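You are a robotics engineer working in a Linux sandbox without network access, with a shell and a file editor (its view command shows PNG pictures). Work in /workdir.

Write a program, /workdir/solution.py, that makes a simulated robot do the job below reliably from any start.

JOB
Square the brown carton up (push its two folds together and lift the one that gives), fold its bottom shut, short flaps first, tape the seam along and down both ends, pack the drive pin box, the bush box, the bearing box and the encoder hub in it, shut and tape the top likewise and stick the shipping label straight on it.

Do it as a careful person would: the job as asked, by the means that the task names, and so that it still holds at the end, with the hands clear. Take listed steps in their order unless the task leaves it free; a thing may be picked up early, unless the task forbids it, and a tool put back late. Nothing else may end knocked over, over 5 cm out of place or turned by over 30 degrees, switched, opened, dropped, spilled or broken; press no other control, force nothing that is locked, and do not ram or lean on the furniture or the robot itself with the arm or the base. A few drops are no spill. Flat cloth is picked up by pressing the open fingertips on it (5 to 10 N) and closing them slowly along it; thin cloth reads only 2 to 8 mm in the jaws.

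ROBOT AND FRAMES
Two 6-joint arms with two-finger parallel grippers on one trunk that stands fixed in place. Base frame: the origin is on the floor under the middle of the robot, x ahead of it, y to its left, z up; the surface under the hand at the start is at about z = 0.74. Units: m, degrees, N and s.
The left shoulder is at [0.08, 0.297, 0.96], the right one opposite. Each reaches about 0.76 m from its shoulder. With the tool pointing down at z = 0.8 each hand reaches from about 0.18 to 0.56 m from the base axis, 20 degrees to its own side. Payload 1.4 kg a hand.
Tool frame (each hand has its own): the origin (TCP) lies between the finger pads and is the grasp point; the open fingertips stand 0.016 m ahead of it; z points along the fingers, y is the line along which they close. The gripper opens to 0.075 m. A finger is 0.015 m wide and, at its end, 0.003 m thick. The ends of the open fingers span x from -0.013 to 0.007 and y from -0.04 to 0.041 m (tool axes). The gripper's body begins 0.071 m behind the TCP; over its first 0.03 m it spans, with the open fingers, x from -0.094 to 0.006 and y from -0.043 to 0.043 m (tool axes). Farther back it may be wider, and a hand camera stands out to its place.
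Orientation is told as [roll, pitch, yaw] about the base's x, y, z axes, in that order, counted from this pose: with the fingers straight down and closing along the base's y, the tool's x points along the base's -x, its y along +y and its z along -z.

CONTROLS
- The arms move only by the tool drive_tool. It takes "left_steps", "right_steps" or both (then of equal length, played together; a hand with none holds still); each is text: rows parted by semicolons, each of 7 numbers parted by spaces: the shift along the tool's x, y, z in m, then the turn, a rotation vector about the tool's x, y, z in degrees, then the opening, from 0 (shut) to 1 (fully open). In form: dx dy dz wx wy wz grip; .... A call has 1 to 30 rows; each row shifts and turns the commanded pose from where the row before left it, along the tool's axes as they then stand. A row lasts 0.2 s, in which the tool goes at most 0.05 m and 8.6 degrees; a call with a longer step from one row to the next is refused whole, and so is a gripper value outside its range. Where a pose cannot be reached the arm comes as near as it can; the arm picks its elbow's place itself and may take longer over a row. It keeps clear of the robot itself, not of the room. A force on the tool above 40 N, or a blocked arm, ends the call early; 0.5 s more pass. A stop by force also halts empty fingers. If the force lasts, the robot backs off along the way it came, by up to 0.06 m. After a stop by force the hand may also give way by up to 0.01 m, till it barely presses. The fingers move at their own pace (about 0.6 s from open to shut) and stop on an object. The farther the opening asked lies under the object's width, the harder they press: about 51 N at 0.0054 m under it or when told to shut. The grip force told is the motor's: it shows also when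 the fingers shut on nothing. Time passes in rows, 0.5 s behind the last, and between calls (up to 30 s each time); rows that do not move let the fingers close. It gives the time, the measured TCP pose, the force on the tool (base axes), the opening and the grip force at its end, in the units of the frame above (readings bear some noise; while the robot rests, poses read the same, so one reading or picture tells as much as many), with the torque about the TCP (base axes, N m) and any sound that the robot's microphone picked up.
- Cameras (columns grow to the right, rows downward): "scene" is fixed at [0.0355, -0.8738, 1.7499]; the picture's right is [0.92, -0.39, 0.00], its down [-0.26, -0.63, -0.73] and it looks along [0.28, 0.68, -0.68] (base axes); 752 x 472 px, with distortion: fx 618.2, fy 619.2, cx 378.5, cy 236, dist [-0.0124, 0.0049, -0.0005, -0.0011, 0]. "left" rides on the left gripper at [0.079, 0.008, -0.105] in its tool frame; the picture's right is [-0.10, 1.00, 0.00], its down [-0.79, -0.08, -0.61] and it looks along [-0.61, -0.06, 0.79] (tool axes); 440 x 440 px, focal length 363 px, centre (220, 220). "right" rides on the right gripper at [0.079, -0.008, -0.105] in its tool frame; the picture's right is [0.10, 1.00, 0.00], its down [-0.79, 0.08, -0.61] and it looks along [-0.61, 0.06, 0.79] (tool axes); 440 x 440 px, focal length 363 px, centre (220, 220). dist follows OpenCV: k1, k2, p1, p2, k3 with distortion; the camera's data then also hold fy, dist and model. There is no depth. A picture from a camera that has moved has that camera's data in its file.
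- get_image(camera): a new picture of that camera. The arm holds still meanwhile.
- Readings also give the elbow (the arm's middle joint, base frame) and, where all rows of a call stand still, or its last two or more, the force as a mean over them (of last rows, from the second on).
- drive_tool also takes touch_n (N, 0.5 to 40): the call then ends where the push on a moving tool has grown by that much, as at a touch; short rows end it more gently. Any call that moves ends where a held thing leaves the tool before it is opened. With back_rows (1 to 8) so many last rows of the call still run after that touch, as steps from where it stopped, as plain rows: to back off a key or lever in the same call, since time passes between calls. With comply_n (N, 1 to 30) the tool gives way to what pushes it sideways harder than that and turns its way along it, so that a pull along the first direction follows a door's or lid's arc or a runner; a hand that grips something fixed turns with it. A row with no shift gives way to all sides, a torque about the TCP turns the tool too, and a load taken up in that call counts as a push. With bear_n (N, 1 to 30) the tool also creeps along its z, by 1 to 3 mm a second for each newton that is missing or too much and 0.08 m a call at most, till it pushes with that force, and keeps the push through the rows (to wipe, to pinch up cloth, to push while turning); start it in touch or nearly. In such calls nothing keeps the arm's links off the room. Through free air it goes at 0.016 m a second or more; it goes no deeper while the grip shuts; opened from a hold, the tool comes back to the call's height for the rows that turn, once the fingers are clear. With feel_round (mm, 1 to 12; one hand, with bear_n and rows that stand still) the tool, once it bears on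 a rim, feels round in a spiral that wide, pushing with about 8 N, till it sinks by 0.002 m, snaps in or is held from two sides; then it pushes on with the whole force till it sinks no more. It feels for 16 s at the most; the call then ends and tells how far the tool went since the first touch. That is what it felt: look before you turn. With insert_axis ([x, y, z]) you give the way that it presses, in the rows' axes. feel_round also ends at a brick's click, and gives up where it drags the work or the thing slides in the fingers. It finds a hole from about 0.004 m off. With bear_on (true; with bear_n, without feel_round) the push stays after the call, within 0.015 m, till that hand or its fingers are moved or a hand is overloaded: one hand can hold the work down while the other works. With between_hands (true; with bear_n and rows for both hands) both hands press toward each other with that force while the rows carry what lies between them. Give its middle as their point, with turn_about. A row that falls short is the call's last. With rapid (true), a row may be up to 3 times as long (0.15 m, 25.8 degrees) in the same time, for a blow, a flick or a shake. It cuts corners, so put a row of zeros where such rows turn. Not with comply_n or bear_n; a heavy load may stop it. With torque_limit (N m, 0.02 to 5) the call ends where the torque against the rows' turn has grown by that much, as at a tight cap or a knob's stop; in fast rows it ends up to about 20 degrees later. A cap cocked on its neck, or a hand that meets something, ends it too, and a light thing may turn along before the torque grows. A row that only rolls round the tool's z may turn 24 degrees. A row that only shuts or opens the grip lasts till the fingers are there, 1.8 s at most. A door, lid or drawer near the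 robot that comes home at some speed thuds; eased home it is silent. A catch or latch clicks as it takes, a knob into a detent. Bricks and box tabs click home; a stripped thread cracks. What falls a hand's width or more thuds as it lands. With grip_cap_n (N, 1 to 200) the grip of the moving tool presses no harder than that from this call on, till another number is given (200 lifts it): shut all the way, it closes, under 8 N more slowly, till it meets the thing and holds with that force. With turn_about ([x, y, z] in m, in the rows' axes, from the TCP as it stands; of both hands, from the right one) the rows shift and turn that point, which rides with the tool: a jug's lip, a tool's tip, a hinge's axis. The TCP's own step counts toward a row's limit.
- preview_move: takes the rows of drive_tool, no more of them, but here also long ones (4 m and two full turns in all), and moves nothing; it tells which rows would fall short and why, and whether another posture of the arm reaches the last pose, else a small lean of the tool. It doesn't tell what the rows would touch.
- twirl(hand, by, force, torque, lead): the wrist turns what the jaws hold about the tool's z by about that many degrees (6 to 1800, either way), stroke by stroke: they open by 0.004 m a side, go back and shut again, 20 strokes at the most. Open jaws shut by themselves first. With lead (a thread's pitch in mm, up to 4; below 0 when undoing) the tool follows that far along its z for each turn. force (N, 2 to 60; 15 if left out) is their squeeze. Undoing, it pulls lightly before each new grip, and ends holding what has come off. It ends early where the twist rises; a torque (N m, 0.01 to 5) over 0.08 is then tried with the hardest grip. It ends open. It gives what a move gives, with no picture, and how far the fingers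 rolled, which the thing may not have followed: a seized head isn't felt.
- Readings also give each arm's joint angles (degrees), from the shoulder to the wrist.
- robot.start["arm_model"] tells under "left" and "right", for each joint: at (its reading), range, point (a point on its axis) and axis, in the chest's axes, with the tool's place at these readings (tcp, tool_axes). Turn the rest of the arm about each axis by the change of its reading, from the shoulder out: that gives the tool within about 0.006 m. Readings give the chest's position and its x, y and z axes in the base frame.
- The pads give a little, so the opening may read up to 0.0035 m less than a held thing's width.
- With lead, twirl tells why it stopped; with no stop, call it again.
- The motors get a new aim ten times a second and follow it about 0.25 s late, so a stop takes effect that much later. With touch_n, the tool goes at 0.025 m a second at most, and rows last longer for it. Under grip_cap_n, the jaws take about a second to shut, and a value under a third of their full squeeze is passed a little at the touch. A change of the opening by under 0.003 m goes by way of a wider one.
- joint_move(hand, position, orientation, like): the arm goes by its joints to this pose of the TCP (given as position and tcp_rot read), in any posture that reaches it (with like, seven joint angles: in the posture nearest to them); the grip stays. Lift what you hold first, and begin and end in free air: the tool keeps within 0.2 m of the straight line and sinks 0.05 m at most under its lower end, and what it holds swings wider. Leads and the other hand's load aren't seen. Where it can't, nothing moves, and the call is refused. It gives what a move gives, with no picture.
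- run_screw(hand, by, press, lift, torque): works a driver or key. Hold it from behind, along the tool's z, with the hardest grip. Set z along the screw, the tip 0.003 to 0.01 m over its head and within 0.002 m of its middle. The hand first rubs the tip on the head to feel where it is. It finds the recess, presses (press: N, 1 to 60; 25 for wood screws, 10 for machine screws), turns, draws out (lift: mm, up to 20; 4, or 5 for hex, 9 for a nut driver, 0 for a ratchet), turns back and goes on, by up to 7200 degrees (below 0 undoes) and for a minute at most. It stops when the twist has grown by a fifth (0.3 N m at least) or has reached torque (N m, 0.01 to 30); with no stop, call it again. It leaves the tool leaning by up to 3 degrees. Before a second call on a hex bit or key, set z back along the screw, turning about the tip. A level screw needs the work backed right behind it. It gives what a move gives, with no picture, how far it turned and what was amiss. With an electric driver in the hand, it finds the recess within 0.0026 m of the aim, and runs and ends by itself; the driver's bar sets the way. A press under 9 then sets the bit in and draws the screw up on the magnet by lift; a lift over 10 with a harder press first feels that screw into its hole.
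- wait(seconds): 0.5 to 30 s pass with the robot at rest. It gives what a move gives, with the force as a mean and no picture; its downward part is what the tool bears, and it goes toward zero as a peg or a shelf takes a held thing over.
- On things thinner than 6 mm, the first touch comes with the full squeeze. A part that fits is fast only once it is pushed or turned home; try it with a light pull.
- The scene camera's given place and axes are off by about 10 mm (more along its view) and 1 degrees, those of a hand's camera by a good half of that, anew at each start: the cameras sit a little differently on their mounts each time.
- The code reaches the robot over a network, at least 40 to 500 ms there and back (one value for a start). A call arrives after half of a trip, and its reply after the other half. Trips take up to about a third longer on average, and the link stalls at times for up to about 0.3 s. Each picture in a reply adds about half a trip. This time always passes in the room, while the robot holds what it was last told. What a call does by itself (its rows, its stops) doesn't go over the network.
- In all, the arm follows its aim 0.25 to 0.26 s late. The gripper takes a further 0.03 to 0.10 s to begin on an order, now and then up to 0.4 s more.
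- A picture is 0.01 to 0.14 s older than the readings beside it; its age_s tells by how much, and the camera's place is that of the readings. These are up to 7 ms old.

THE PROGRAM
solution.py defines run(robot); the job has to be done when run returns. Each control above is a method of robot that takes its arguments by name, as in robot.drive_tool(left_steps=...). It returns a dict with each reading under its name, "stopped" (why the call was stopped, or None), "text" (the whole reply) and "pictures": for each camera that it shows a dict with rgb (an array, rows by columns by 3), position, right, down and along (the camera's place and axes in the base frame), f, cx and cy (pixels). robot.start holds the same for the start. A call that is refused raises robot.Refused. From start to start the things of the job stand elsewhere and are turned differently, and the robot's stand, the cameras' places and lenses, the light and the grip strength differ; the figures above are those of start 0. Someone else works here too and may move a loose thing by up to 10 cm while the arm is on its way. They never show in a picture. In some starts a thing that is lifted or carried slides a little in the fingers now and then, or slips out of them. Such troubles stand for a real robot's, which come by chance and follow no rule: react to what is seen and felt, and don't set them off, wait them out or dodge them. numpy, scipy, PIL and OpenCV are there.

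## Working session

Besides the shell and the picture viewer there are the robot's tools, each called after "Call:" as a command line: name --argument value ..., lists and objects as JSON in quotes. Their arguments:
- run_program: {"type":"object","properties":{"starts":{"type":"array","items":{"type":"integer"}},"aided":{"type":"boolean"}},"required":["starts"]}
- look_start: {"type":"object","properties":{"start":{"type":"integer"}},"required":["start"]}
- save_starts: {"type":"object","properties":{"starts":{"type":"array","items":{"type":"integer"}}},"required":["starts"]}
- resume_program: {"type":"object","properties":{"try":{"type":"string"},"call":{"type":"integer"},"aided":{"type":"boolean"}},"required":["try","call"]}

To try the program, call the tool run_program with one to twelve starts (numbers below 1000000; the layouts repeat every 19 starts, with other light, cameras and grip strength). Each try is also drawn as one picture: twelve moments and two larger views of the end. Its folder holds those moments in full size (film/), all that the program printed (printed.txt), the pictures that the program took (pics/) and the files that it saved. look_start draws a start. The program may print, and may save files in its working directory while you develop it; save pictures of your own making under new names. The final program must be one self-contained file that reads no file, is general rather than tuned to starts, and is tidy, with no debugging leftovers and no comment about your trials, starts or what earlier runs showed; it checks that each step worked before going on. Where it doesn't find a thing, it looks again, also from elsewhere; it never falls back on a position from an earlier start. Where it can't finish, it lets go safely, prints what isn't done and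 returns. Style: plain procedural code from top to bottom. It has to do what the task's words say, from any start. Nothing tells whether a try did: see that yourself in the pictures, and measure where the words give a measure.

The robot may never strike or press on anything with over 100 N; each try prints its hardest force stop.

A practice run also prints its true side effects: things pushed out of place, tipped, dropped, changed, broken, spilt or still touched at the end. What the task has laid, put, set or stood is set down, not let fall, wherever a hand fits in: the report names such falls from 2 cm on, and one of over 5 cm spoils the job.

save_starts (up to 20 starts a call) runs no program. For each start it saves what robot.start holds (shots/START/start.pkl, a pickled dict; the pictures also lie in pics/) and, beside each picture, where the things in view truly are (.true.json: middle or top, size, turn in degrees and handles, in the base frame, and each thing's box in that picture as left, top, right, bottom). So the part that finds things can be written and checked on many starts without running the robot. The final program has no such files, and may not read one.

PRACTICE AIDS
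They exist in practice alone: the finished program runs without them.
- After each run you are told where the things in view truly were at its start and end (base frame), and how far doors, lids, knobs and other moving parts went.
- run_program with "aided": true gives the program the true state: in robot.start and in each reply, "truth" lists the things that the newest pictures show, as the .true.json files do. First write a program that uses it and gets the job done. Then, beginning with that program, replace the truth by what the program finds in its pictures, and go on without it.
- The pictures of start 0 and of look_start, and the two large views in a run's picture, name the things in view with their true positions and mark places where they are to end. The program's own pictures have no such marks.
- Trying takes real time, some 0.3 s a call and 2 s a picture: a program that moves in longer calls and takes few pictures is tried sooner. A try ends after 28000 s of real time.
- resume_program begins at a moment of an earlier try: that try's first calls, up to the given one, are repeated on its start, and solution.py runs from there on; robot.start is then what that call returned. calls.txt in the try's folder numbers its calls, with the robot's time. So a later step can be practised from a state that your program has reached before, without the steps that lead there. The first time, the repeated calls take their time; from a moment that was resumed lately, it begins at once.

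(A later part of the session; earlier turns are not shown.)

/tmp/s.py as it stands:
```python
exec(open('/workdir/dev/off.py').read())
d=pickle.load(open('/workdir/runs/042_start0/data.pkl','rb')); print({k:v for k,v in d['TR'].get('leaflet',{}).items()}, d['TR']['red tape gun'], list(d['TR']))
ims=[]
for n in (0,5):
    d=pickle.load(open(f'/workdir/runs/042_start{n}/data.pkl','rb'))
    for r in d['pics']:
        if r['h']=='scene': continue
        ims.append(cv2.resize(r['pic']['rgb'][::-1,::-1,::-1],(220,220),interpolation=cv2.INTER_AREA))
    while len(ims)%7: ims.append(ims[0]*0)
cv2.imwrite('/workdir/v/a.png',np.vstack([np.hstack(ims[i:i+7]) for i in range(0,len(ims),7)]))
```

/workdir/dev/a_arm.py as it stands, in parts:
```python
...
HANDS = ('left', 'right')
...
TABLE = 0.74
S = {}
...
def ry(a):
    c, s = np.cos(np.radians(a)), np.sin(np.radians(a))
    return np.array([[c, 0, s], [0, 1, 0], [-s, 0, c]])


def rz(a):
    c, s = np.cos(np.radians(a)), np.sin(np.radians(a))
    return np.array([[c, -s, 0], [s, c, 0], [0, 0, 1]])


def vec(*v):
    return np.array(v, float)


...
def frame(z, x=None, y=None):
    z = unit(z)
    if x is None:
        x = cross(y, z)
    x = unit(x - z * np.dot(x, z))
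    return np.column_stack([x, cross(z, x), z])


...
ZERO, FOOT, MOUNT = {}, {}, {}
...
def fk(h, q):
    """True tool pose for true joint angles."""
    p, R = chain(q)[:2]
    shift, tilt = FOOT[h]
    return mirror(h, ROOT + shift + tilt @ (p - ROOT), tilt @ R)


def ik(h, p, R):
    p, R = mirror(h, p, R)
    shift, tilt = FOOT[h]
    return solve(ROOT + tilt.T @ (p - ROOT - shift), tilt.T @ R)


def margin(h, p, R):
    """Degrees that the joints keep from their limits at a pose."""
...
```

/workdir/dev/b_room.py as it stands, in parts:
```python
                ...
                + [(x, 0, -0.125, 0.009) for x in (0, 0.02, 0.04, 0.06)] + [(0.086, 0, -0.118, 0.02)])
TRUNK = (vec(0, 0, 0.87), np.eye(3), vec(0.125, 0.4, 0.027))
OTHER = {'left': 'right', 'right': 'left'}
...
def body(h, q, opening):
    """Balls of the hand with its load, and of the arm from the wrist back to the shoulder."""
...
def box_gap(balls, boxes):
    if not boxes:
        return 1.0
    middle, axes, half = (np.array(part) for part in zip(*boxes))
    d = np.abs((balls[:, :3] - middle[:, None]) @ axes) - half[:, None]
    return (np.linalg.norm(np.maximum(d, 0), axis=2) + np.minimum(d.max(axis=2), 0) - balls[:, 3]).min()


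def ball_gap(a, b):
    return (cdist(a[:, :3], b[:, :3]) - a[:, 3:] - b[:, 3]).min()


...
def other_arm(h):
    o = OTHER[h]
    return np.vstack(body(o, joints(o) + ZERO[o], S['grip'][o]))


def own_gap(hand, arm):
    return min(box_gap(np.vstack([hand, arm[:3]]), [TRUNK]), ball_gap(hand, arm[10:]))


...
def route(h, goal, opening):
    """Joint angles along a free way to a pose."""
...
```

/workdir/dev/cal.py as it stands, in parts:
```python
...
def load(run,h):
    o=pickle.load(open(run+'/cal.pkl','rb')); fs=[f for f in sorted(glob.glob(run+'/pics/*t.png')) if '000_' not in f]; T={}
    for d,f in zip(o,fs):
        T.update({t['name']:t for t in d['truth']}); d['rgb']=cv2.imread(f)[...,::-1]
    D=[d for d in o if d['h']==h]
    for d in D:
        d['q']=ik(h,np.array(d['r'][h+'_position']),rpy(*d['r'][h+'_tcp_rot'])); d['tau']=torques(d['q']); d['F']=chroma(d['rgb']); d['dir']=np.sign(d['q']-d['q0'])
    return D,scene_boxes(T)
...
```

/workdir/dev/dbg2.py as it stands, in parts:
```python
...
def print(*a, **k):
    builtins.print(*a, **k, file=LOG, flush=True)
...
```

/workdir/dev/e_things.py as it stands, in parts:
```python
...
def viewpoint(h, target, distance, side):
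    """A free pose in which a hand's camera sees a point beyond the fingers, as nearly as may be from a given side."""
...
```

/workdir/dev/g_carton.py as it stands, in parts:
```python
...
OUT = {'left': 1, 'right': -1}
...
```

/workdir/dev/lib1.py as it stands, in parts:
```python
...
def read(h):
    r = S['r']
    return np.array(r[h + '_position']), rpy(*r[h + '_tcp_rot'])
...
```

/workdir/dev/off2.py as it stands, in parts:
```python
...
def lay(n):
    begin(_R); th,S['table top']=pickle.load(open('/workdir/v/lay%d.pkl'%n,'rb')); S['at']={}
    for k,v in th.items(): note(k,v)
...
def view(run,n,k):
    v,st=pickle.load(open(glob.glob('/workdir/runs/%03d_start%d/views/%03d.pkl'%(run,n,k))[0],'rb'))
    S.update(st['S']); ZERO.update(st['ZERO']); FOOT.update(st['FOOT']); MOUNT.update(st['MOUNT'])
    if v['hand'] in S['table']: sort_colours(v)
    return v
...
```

View /workdir/v/a.png

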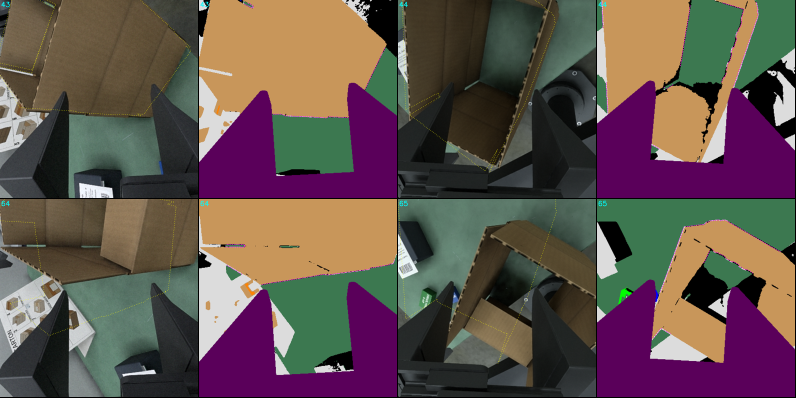

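```bash
cd /workdir; ls runs/044_start0 runs/044_start0/pics | head -40 | tr '\n' ' '; echo; grep -n "^15[0-3]" runs/044_start0/calls.txt | cut -c1-300; grep -h "moved" runs/044_start*/log.txt | grep -v carton | awk '{for(i=1;i<=NF;i++) if($i=="moved") printf "%s ", $(i+1)}'; echo; OMP_NUM_THREADS=1 timeout 100 python3 - <<'Q'
import pickle,glob,numpy as np
np.set_printoptions(precision=2,suppress=True)
for n in range(19):
    p=pickle.load(open(f'/workdir/shots/{n}/start.pkl','rb'))['pictures']['scene']
    print(n,np.array(p['position']),np.array(p['along']),round(p['f']),p['rgb'].shape[:2],np.array(p.get('dist',0)), end=' | ' if n%2==0 else '\n')
print(p.keys())
Q
```

```text
runs/044_start0: calls.txt ck_01.pkl ck_02.pkl ck_03.pkl film film.png log.txt pics printed.txt solution.py views  runs/044_start0/pics: 000_left.json 000_left.png 000_right.json 000_right.png 000_scene.json 000_scene.png 005_right.json 005_right.png 009_right.json 009_right.png 015_right.json 015_right.png 019_right.json 019_right.png 023_right.json 023_right.png 026_right.json 026_right.png 031_right.json 031_right.png 034_right.json 034_right.png 038_right.json 038_right.png 043_left.json 043_left.png 
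150:150 342.4 s drive_tool
151:151 343.3 s joint_move
152:152 344.3 s joint_move
153:153 345.2 s drive_tool
(-0,-0,1) (1,1,-0)  (-1,-0,-1) (-1,2,-0) (1,1,1) (2,3,-0) (4,2,-0) (1,-0,-1) (0,-2,-0) (-1,1,2) (0,0,0) (0,-1,1) (0,-0,-0) (1,1,0) 
0 [ 0.04 -0.87  1.75] [ 0.28  0.68 -0.68] 618 (472, 752) [-0.01  0.   -0.   -0.    0.  ] | 1 [ 0.12 -0.78  1.45] [ 0.29  0.67 -0.68] 618 (472, 752) [-0.01  0.   -0.   -0.    0.  ]
2 [ 0.23 -0.7   1.55] [ 0.15  0.6  -0.79] 614 (472, 752) [-0.01  0.   -0.   -0.    0.  ] | 3 [ 0.3  -0.72  1.47] [ 0.21  0.67 -0.71] 618 (472, 752) [-0.01  0.   -0.   -0.    0.  ]
4 [-0.33  0.87  2.25] [ 0.39 -0.48 -0.78] 618 (472, 752) [-0.01  0.   -0.   -0.    0.  ] | 5 [ 0.18 -0.87  1.41] [ 0.19  0.75 -0.63] 596 (472, 752) [-0.01  0.   -0.   -0.    0.  ]
6 [ 0.09 -0.86  1.47] [ 0.32  0.67 -0.67] 538 (472, 752) [-0.01  0.   -0.   -0.    0.  ] | 7 [ 0.27 -0.86  1.45] [ 0.09  0.75 -0.65] 566 (472, 752) [-0.01  0.   -0.   -0.    0.  ]
8 [-0.47 -1.09  1.99] [ 0.51  0.55 -0.66] 618 (472, 752) [-0.01  0.   -0.   -0.    0.  ] | 9 [ 0.18 -0.86  1.52] [ 0.34  0.62 -0.7 ] 618 (472, 752) [-0.01  0.   -0.   -0.    0.  ]
10 [ 0.07 -0.78  1.47] [ 0.31  0.68 -0.67] 580 (472, 752) [-0.01  0.   -0.   -0.    0.  ] | 11 [0.04 0.54 1.69] [ 0.32 -0.51 -0.8 ] 469 (472, 752) [-0.01  0.   -0.   -0.    0.  ]
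12 [ 0.12 -0.85  1.45] [ 0.22  0.68 -0.7 ] 618 (472, 752) [-0.01  0.   -0.   -0.    0.  ] | 13 [ 0.32 -0.87  1.38] [ 0.13  0.76 -0.64] 525 (472, 752) [-0.01  0.   -0.   -0.    0.  ]
14 [ 0.05 -0.79  1.41] [ 0.35  0.68 -0.64] 618 (472, 752) [-0.01  0.   -0.   -0.    0.  ] | 15 [0.15 0.54 1.69] [ 0.12 -0.57 -0.81] 445 (472, 752) [-0.01  0.   -0.   -0.    0.  ]
16 [-0.07 -0.87  1.78] [ 0.33  0.57 -0.75] 618 (472, 752) [-0.01  0.   -0.   -0.    0.  ] | 17 [ 0.11 -0.6   1.51] [ 0.4   0.49 -0.77] 618 (472, 752) [-0.01  0.   -0.   -0.    0.  ]
18 [ 0.03 -0.83  1.39] [ 0.45  0.68 -0.58] 618 (472, 752) [-0.01  0.   -0.   -0.    0.  ] | dict_keys(['position', 'right', 'down', 'along', 'f', 'cx', 'cy', 'fy', 'dist', 'model', 'age_s', 'rgb'])
```

```bash
cd /workdir; cat > dev/k1.py <<'Q'
exec(open('/workdir/dev/off2.py').read())
lay(0); v27=view(44,0,27); v=view(44,0,28)
Q={'left':v27['joints'],'right':v['joints']}
joints=lambda h: Q[h]
middle,C,half=S['room']['carton'][0]
print(Q)
p,R=viewpoint('left',vec(*middle[:2],TABLE+.1),.38,rz(30)@C[:,1]+.8*Z)
way=route('left',(p,R),1)
for i,q in enumerate(way):
    hand,arm=body('left',q,1)
    print(i,q.round(),'trunk %.3f own %.3f'%(box_gap(np.vstack([hand,arm[:3]]),[TRUNK]),ball_gap(hand,arm[10:])),fk('left',q)[0], 'other %.3f'%ball_gap(np.vstack([hand,arm]),other_arm('left')))
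Q
OMP_NUM_THREADS=1 timeout 100 python3 dev/k1.py; cat dry.py
```

```text
{'left': array([ 73.341,  -9.535, 143.436, -13.954, 121.59 , -99.286]), 'right': array([ -14.077,  -17.26 ,  113.981,   64.441,   63.929, -104.852])}
0 [ 72.  -8. 142. -11. 126. -94.] trunk 0.075 own 0.172 [0.307 0.001 0.997] other 0.198
1 [ 70.  -7. 140. -12. 129. -89.] trunk 0.091 own 0.179 [0.319 0.009 1.005] other 0.193
2 [ 69.  -6. 139. -12. 132. -85.] trunk 0.109 own 0.185 [0.331 0.017 1.012] other 0.193
3 [ 67.  -5. 137. -13. 135. -80.] trunk 0.127 own 0.186 [0.341 0.026 1.019] other 0.198
4 [ 66.  -4. 136. -13. 138. -75.] trunk 0.147 own 0.180 [0.351 0.035 1.025] other 0.206
5 [ 65.  -3. 134. -14. 141. -71.] trunk 0.159 own 0.174 [0.36  0.045 1.031] other 0.217
6 [ 63.  -2. 132. -15. 144. -66.] trunk 0.165 own 0.170 [0.369 0.054 1.037] other 0.226
7 [ 62.  -1. 131. -15. 147. -61.] trunk 0.172 own 0.167 [0.376 0.063 1.043] other 0.230
8 [ 66.  -2. 128. -13. 148. -66.] trunk 0.179 own 0.172 [0.361 0.038 1.06 ] other 0.210
9 [ 70.  -2. 126. -11. 148. -70.] trunk 0.183 own 0.179 [0.343 0.015 1.078] other 0.192
10 [ 74.  -3. 123.  -9. 148. -75.] trunk 0.178 own 0.183 [ 0.322 -0.006  1.097] other 0.179
11 [ 78.  -4. 121.  -7. 148. -80.] trunk 0.174 own 0.189 [ 0.3   -0.026  1.115] other 0.173
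12 [ 83.  -4. 118.  -5. 149. -84.] trunk 0.176 own 0.194 [ 0.277 -0.043  1.134] other 0.175
13 [ 87.  -5. 116.  -3. 149. -89.] trunk 0.183 own 0.199 [ 0.252 -0.058  1.152] other 0.165
14 [ 91.  -5. 113.  -1. 149. -94.] trunk 0.194 own 0.205 [ 0.225 -0.07   1.171] other 0.142
15 [ 95.  -6. 111.   1. 149. -98.] trunk 0.207 own 0.212 [ 0.198 -0.08   1.189] other 0.121
16 [  99.   -7.  108.    3.  149. -103.] trunk 0.221 own 0.221 [ 0.17  -0.087  1.208] other 0.109
17 [ 103.   -7.  106.    5.  150. -107.] trunk 0.234 own 0.230 [ 0.142 -0.091  1.226] other 0.108
18 [ 108.   -8.  104.    7.  150. -112.] trunk 0.249 own 0.240 [ 0.114 -0.093  1.244] other 0.116
19 [ 103.   -4.  105.   10.  149. -111.] trunk 0.207 own 0.240 [ 0.138 -0.108  1.201] other 0.091
20 [  99.    1.  107.   13.  147. -109.] trunk 0.165 own 0.237 [ 0.166 -0.116  1.156] other 0.093
21 [  95.    5.  108.   16.  146. -108.] trunk 0.125 own 0.234 [ 0.196 -0.116  1.111] other 0.095
22 [  90.    9.  110.   19.  145. -107.] trunk 0.087 own 0.230 [ 0.226 -0.108  1.065] other 0.108
23 [  86.   13.  111.   22.  144. -105.] trunk 0.059 own 0.226 [ 0.255 -0.092  1.021] other 0.116
# dry run of solution.py on an ideal fake robot: python3 dry.py START [ckfile]
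import sys,os,pickle,json,glob,runpy,numpy as np,traceback
from scipy.spatial.transform import Rotation as Ro
n=int(sys.argv[1]); st=pickle.load(open(f'/workdir/shots/{n%19}/start.pkl','rb'))
T={}
for f in glob.glob(f'/workdir/shots/{n%19}/pics/*.true.json'):
    for t in json.load(open(f))['things']: T[t['name']]=t
T.setdefault('red tape gun',dict(name='red tape gun',centre=[.394,-.513,.769],yaw=5.0,tilt=0))
st['truth']=list(T.values())
os.environ['LAY']=str(n%19); os.makedirs(f'/workdir/runs_dry/x{n}',exist_ok=True); os.chdir(f'/workdir/runs_dry/x{n}')
g=runpy.run_path('/workdir/solution.py'); G=g['run'].__globals__
class R:
    class Refused(Exception): pass
    def __init__(s):
        s.start=st; s.t=0; s.P={h:(np.array(st[h+'_position']),g['rpy'](*st[h+'_tcp_rot'])) for h in('left','right')}; s.g={'left':1,'right':1}
    def rep(s):
        r=dict(st,time_s=s.t,stopped=None,text='')
        for h,(p,Q) in s.P.items():
            r[h+'_position']=list(p); r[h+'_tcp_rot']=list(Ro.from_matrix(Q@np.diag([-1,1,-1.])).as_euler('xyz',degrees=True)); r[h+'_finger_gap']=.075*s.g[h]
            q=g['solve'](*g['mirror'](h,p,Q))
            if q is not None: r[h+'_joint angles']=[q[0],q[1],0,*q[2:]]
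        return r
    def drive_tool(s,left_steps=None,right_steps=None,**k):
        for h,t in(('left',left_steps),('right',right_steps)):
            if not t: continue
            rows=[np.array(r.split(),float) for r in t.split(';')]; assert len(rows)<=30
            for r in rows:
                assert np.linalg.norm(r[:3])<=.05 and np.linalg.norm(r[3:6])<=8.6 and 0<=r[6]<=1,r
                p,Q=s.P[h]; s.P[h]=(p+Q@r[:3],Q@g['turn'](r[3:6])); s.g[h]=r[6]
        s.t+=.2*len(rows)+.8; return s.rep()
    def joint_move(s,**k): return s.rep()
    def wait(s,seconds): s.t+=seconds; return s.rep()
    def get_image(s,camera): s.t+=.4; return s.rep()
r=R()
g['run'](r)
print(n,''.join(l[:230] for l in open('log.txt') if not l.startswith('==') or len(sys.argv)>2)[:2500])
```

View /workdir/runs/044_start0/film.png

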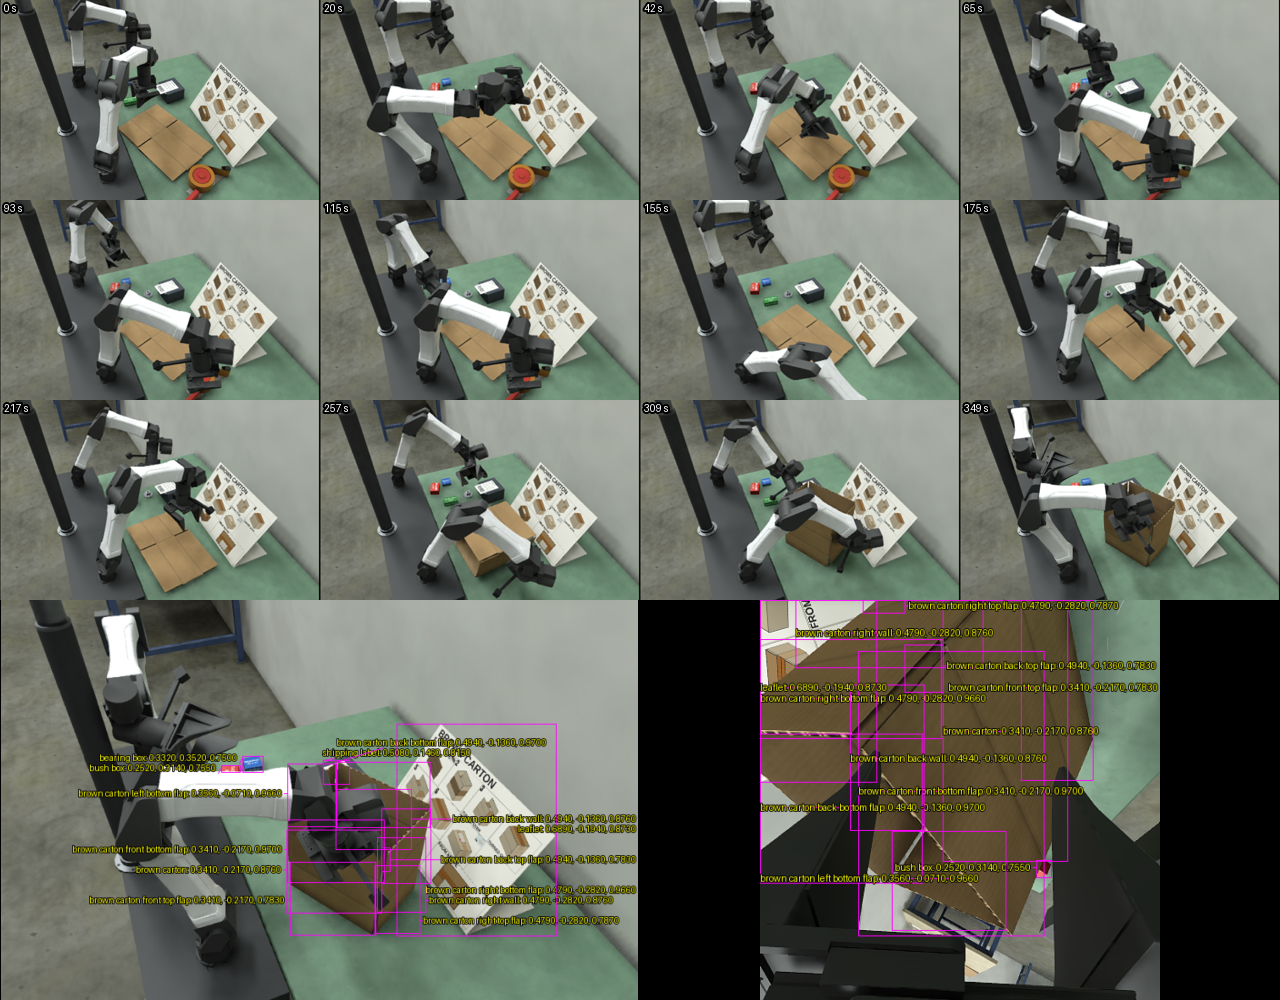

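```bash
cd /workdir; cat >> dev/k1.py <<'Q'
p=pickle.load(open('/workdir/shots/0/start.pkl','rb'))['pictures']['scene']
def ray(u,v): return np.array(p['right'])*(u-p['cx'])/p['f']+np.array(p['down'])*(v-p['cy'])/p['f']+np.array(p['along'])
e=np.array(p['position']); d=ray(157,305); print('foot',[e+d*(z-e[2])/d[2] for z in (.897,.92)], 'width',36/p['f']*(.897-e[2])/d[2])
for i in (14,15,16,17):
    b=np.vstack(body('left',way[i],1)); r=np.hypot(b[:,0],b[:,1])-b[:,3]; k=r.argmin(); print(i,r[k],b[k],k,len(b))
Q
OMP_NUM_THREADS=1 timeout 100 python3 dev/k1.py | tail -5
```

```text
foot [array([-0.049, -0.039,  0.897]), array([-0.047, -0.062,  0.92 ])] width 0.06521721953456276
14 0.015084308048532072 [ 0.045 -0.011  1.183  0.031] 72 94
15 -0.007593606354766851 [ 0.022 -0.007  1.197  0.031] 72 94
16 -0.0302665896614552 [ 0.001 -0.     1.211  0.031] 72 94
17 -0.021429814290703023 [-0.009 -0.002  1.224  0.031] 71 94
```

```bash
cd /workdir; python3 - <<'Q'
import re
s=open('dev/b_room.py').read()
s=s.replace("TRUNK = (vec(0, 0, 0.87), np.eye(3), vec(0.125, 0.4, 0.027))","TRUNK = [(vec(0, 0, 0.87), np.eye(3), vec(0.125, 0.4, 0.027)), (vec(-0.05, 0, 1.4), np.eye(3), vec(0.055, 0.06, 0.55))]")
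s=s.replace("arm[:3]]), [TRUNK])","arm[:3]]), TRUNK)")
open('dev/b_room.py','w').write(s)
Q
cat > dev/k2.py <<'Q'
exec(open('/workdir/dev/off2.py').read())
lay(0); v=view(44,0,28)
for h in HANDS:
  for dist,up in ((.5,.25),(.5,0),(.44,.25)):
    aim = frame(MOUNT[h][1] @ vec(0, -up, 1), x=X); T=vec(.42,-.175,.86)
    print(h,dist,up,list(range(75,181,15)))
    for el in (30,40,50,60):
        row=[]
        for az in range(75,181,15):
            d=rz(az*OUT[h])@ry(-el)@X; b=(-99,0)
            for spin in range(0,360,15):
                R=frame(-d,x=vec(.03,1,.01))@rz(spin)@aim.T; p=T+dist*d-R@MOUNT[h][0]; m=margin(h,p,R)
                if m>0 and own_gap(*body(h,ik(h,p,R),1))>.025: b=max(b,(m,spin))
            row.append('%3.0f'%b[0] if b[0]>0 else '  .')
        print('  el',el,*row)
Q
OMP_NUM_THREADS=1 timeout 200 python3 dev/k2.py
```

```text
left 0.5 0.25 [75, 90, 105, 120, 135, 150, 165, 180]
  el 30   3  28  48  46  47   .   .   .
  el 40   6  23  37  43  40  33   .   .
  el 50   .  15  24  30  29  18   5   .
  el 60   .   4   9  16  20  11   .   .
left 0.5 0 [75, 90, 105, 120, 135, 150, 165, 180]
  el 30  13  33  51  42  47   .   .   5
  el 40  12  26  40  39  41  36   .   7
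  el 50   9  17  31  30  32  20  11   .
  el 60   0   8  21  22  15  20   6   .
left 0.44 0.25 [75, 90, 105, 120, 135, 150, 165, 180]
  el 30  14  38  52  52  54  50   .   9
  el 40  15  30  47  52  48  37  23  17
  el 50  11  20  35  39  37  28  17   .
  el 60   3  10  23  26  20  23  13   .
right 0.5 0.25 [75, 90, 105, 120, 135, 150, 165, 180]
  el 30   .   .   .   .   .   .   .   .
  el 40   .   .   .   .   .   .   .   5
  el 50   .   .   .   .   3   .   .   4
  el 60   .   .   .   .   3   .   .   1
right 0.5 0 [75, 90, 105, 120, 135, 150, 165, 180]
  el 30   .   .   .   2   5   .   .   5
  el 40   .   .   .   3  15   .   .   7
  el 50   .   .   .   5  11   .   .  16
  el 60   .   .   0   6   7   7   7  12
right 0.44 0.25 [75, 90, 105, 120, 135, 150, 165, 180]
  el 30   .   .   .   2  11  15  13  17
  el 40   .   .   .   4  18   9   6  18
  el 50   .   .   .  10  15   7   .  17
  el 60   .   .   .   7  10  11  11  15
```

```bash
cd /workdir; grep -n -A32 "^def square" dev/p2.py | cut -c1-230; grep -n -A12 "^def square" dev/p3.py | head -30 | cut -c1-200
```

```text
9:def square(c, yaw):
10-    C = rz(yaw); n, e = C[:, 0], -C[:, 1]
11-    o = vec(c[0], c[1], TABLE) - 0.01 * n
12-    A, B = o - 0.12 * e, o + 0.29 * e
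13-    le = lambda P, r, F=None: tip(P, lean(C, 'left', r), EDGE['left'], F)
14-    ri = lambda P, r, F=None, pitch=0: tip(P, lean(C, 'right', r, pitch), EDGE['right'], F)
15-    swing_to({'left': le(A - 0.01 * e + 0.1 * Z, 5)[:2], 'right': ri(B + 0.055 * e + 0.1 * Z, 12)[:2]}, {'left': 0, 'right': 0})
16-    go(le(A - 0.01 * e + 0.012 * Z, 5), ri(B + 0.055 * e + 0.014 * Z, 12), step=0.025)
17-    drive({'left': [le(A - 0.01 * e + 0.001 * Z, 5), le(A + 0.035 * e + 0.001 * Z, 12)], 'right': [ri(B + 0.055 * e + 0.005 * Z, 12)] * 2}, step=0.01)
18-    A, B = A + 0.035 * e, B + 0.035 * e
19-    go(le(A, 12, -4 * Z + 23 * e), ri(B + 0.005 * Z, 12, -23 * e), step=0.007); d0 = span()
20-    go(right=ri(B - 0.003 * e + 0.035 * Z, 12, -23 * e), step=0.005); ang('pop')
21-    def corners(th, al):
22-        a = 0.242 * (-e * np.cos(np.radians(al)) + Z * np.sin(np.radians(al))); b = 0.172 * (e * np.cos(np.radians(th - al)) + Z * np.sin(np.radians(th - al)))
23-        return a, b
24-    K = A + 0.24 * e + 0.004 * Z
25-    a, b = corners(14, 0); go(le(A, 12, -3 * Z + 7 * e), ri(K + b - 0.003 * Z, 14, -7 * e), step=0.012)
26-    a, b = corners(40, 0); go(le(A, 14, -2 * Z + 5 * e), ri(K + b - 0.004 * Z, 25, -5 * unit(b - a)), step=0.015); ang('%.3f %.3f' % (d0, span()))
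27-    mid = A + 0.19 * e
28-    paths = {h: [] for h in HANDS}
29-    for th, al, r in [(55, 6, 22), (70, 15, 35), (90, 25, 45), (105, 32, 45), (120, 38, 45), (135, 43, 45), (140, 44, 45)]:
30-        a, b = corners(th, al); K = mid - (a + b) @ e / 2 * e + 0.004 * Z; d = unit(b - a)
31-        paths['left'].append(le(K + a - 0.003 * Z, r, 4 * d)); paths['right'].append(ri(K + b - 0.004 * Z, 35, -4 * d))
32-    drive(paths, step=0.015, hold=3); ang('%.3f' % span())
33-    paths = {h: [] for h in HANDS}
34-    for th, al in [(130, 35), (115, 22), (100, 10), (92, 0)]:
35-        a, b = corners(th, al); K = mid - (a + b) @ e / 2 * e + 0.004 * Z; d = unit(b - a)
36-        paths['left'].append(le(K + a - 0.001 * Z, 40, 2 * d)); paths['right'].append(ri(K + b - 0.004 * Z, 35, -2 * d))
37-    drive(paths, step=0.02)
38-    go(le(K + a - 0.025 * e + 0.005 * Z, 35), ri(K + b + 0.06 * e - 0.01 * Z, 38, None, -15), step=0.012)
39-    go(le(K + a - 0.04 * e + 0.03 * Z, 40), ri(K + b + 0.09 * e - 0.04 * Z, 40, None, -35))
40-    return K - 0.112 * e + 0.085 * Z + 0.01 * n
41-def tip_over(c0, yaw0, c1, yaw1):
```

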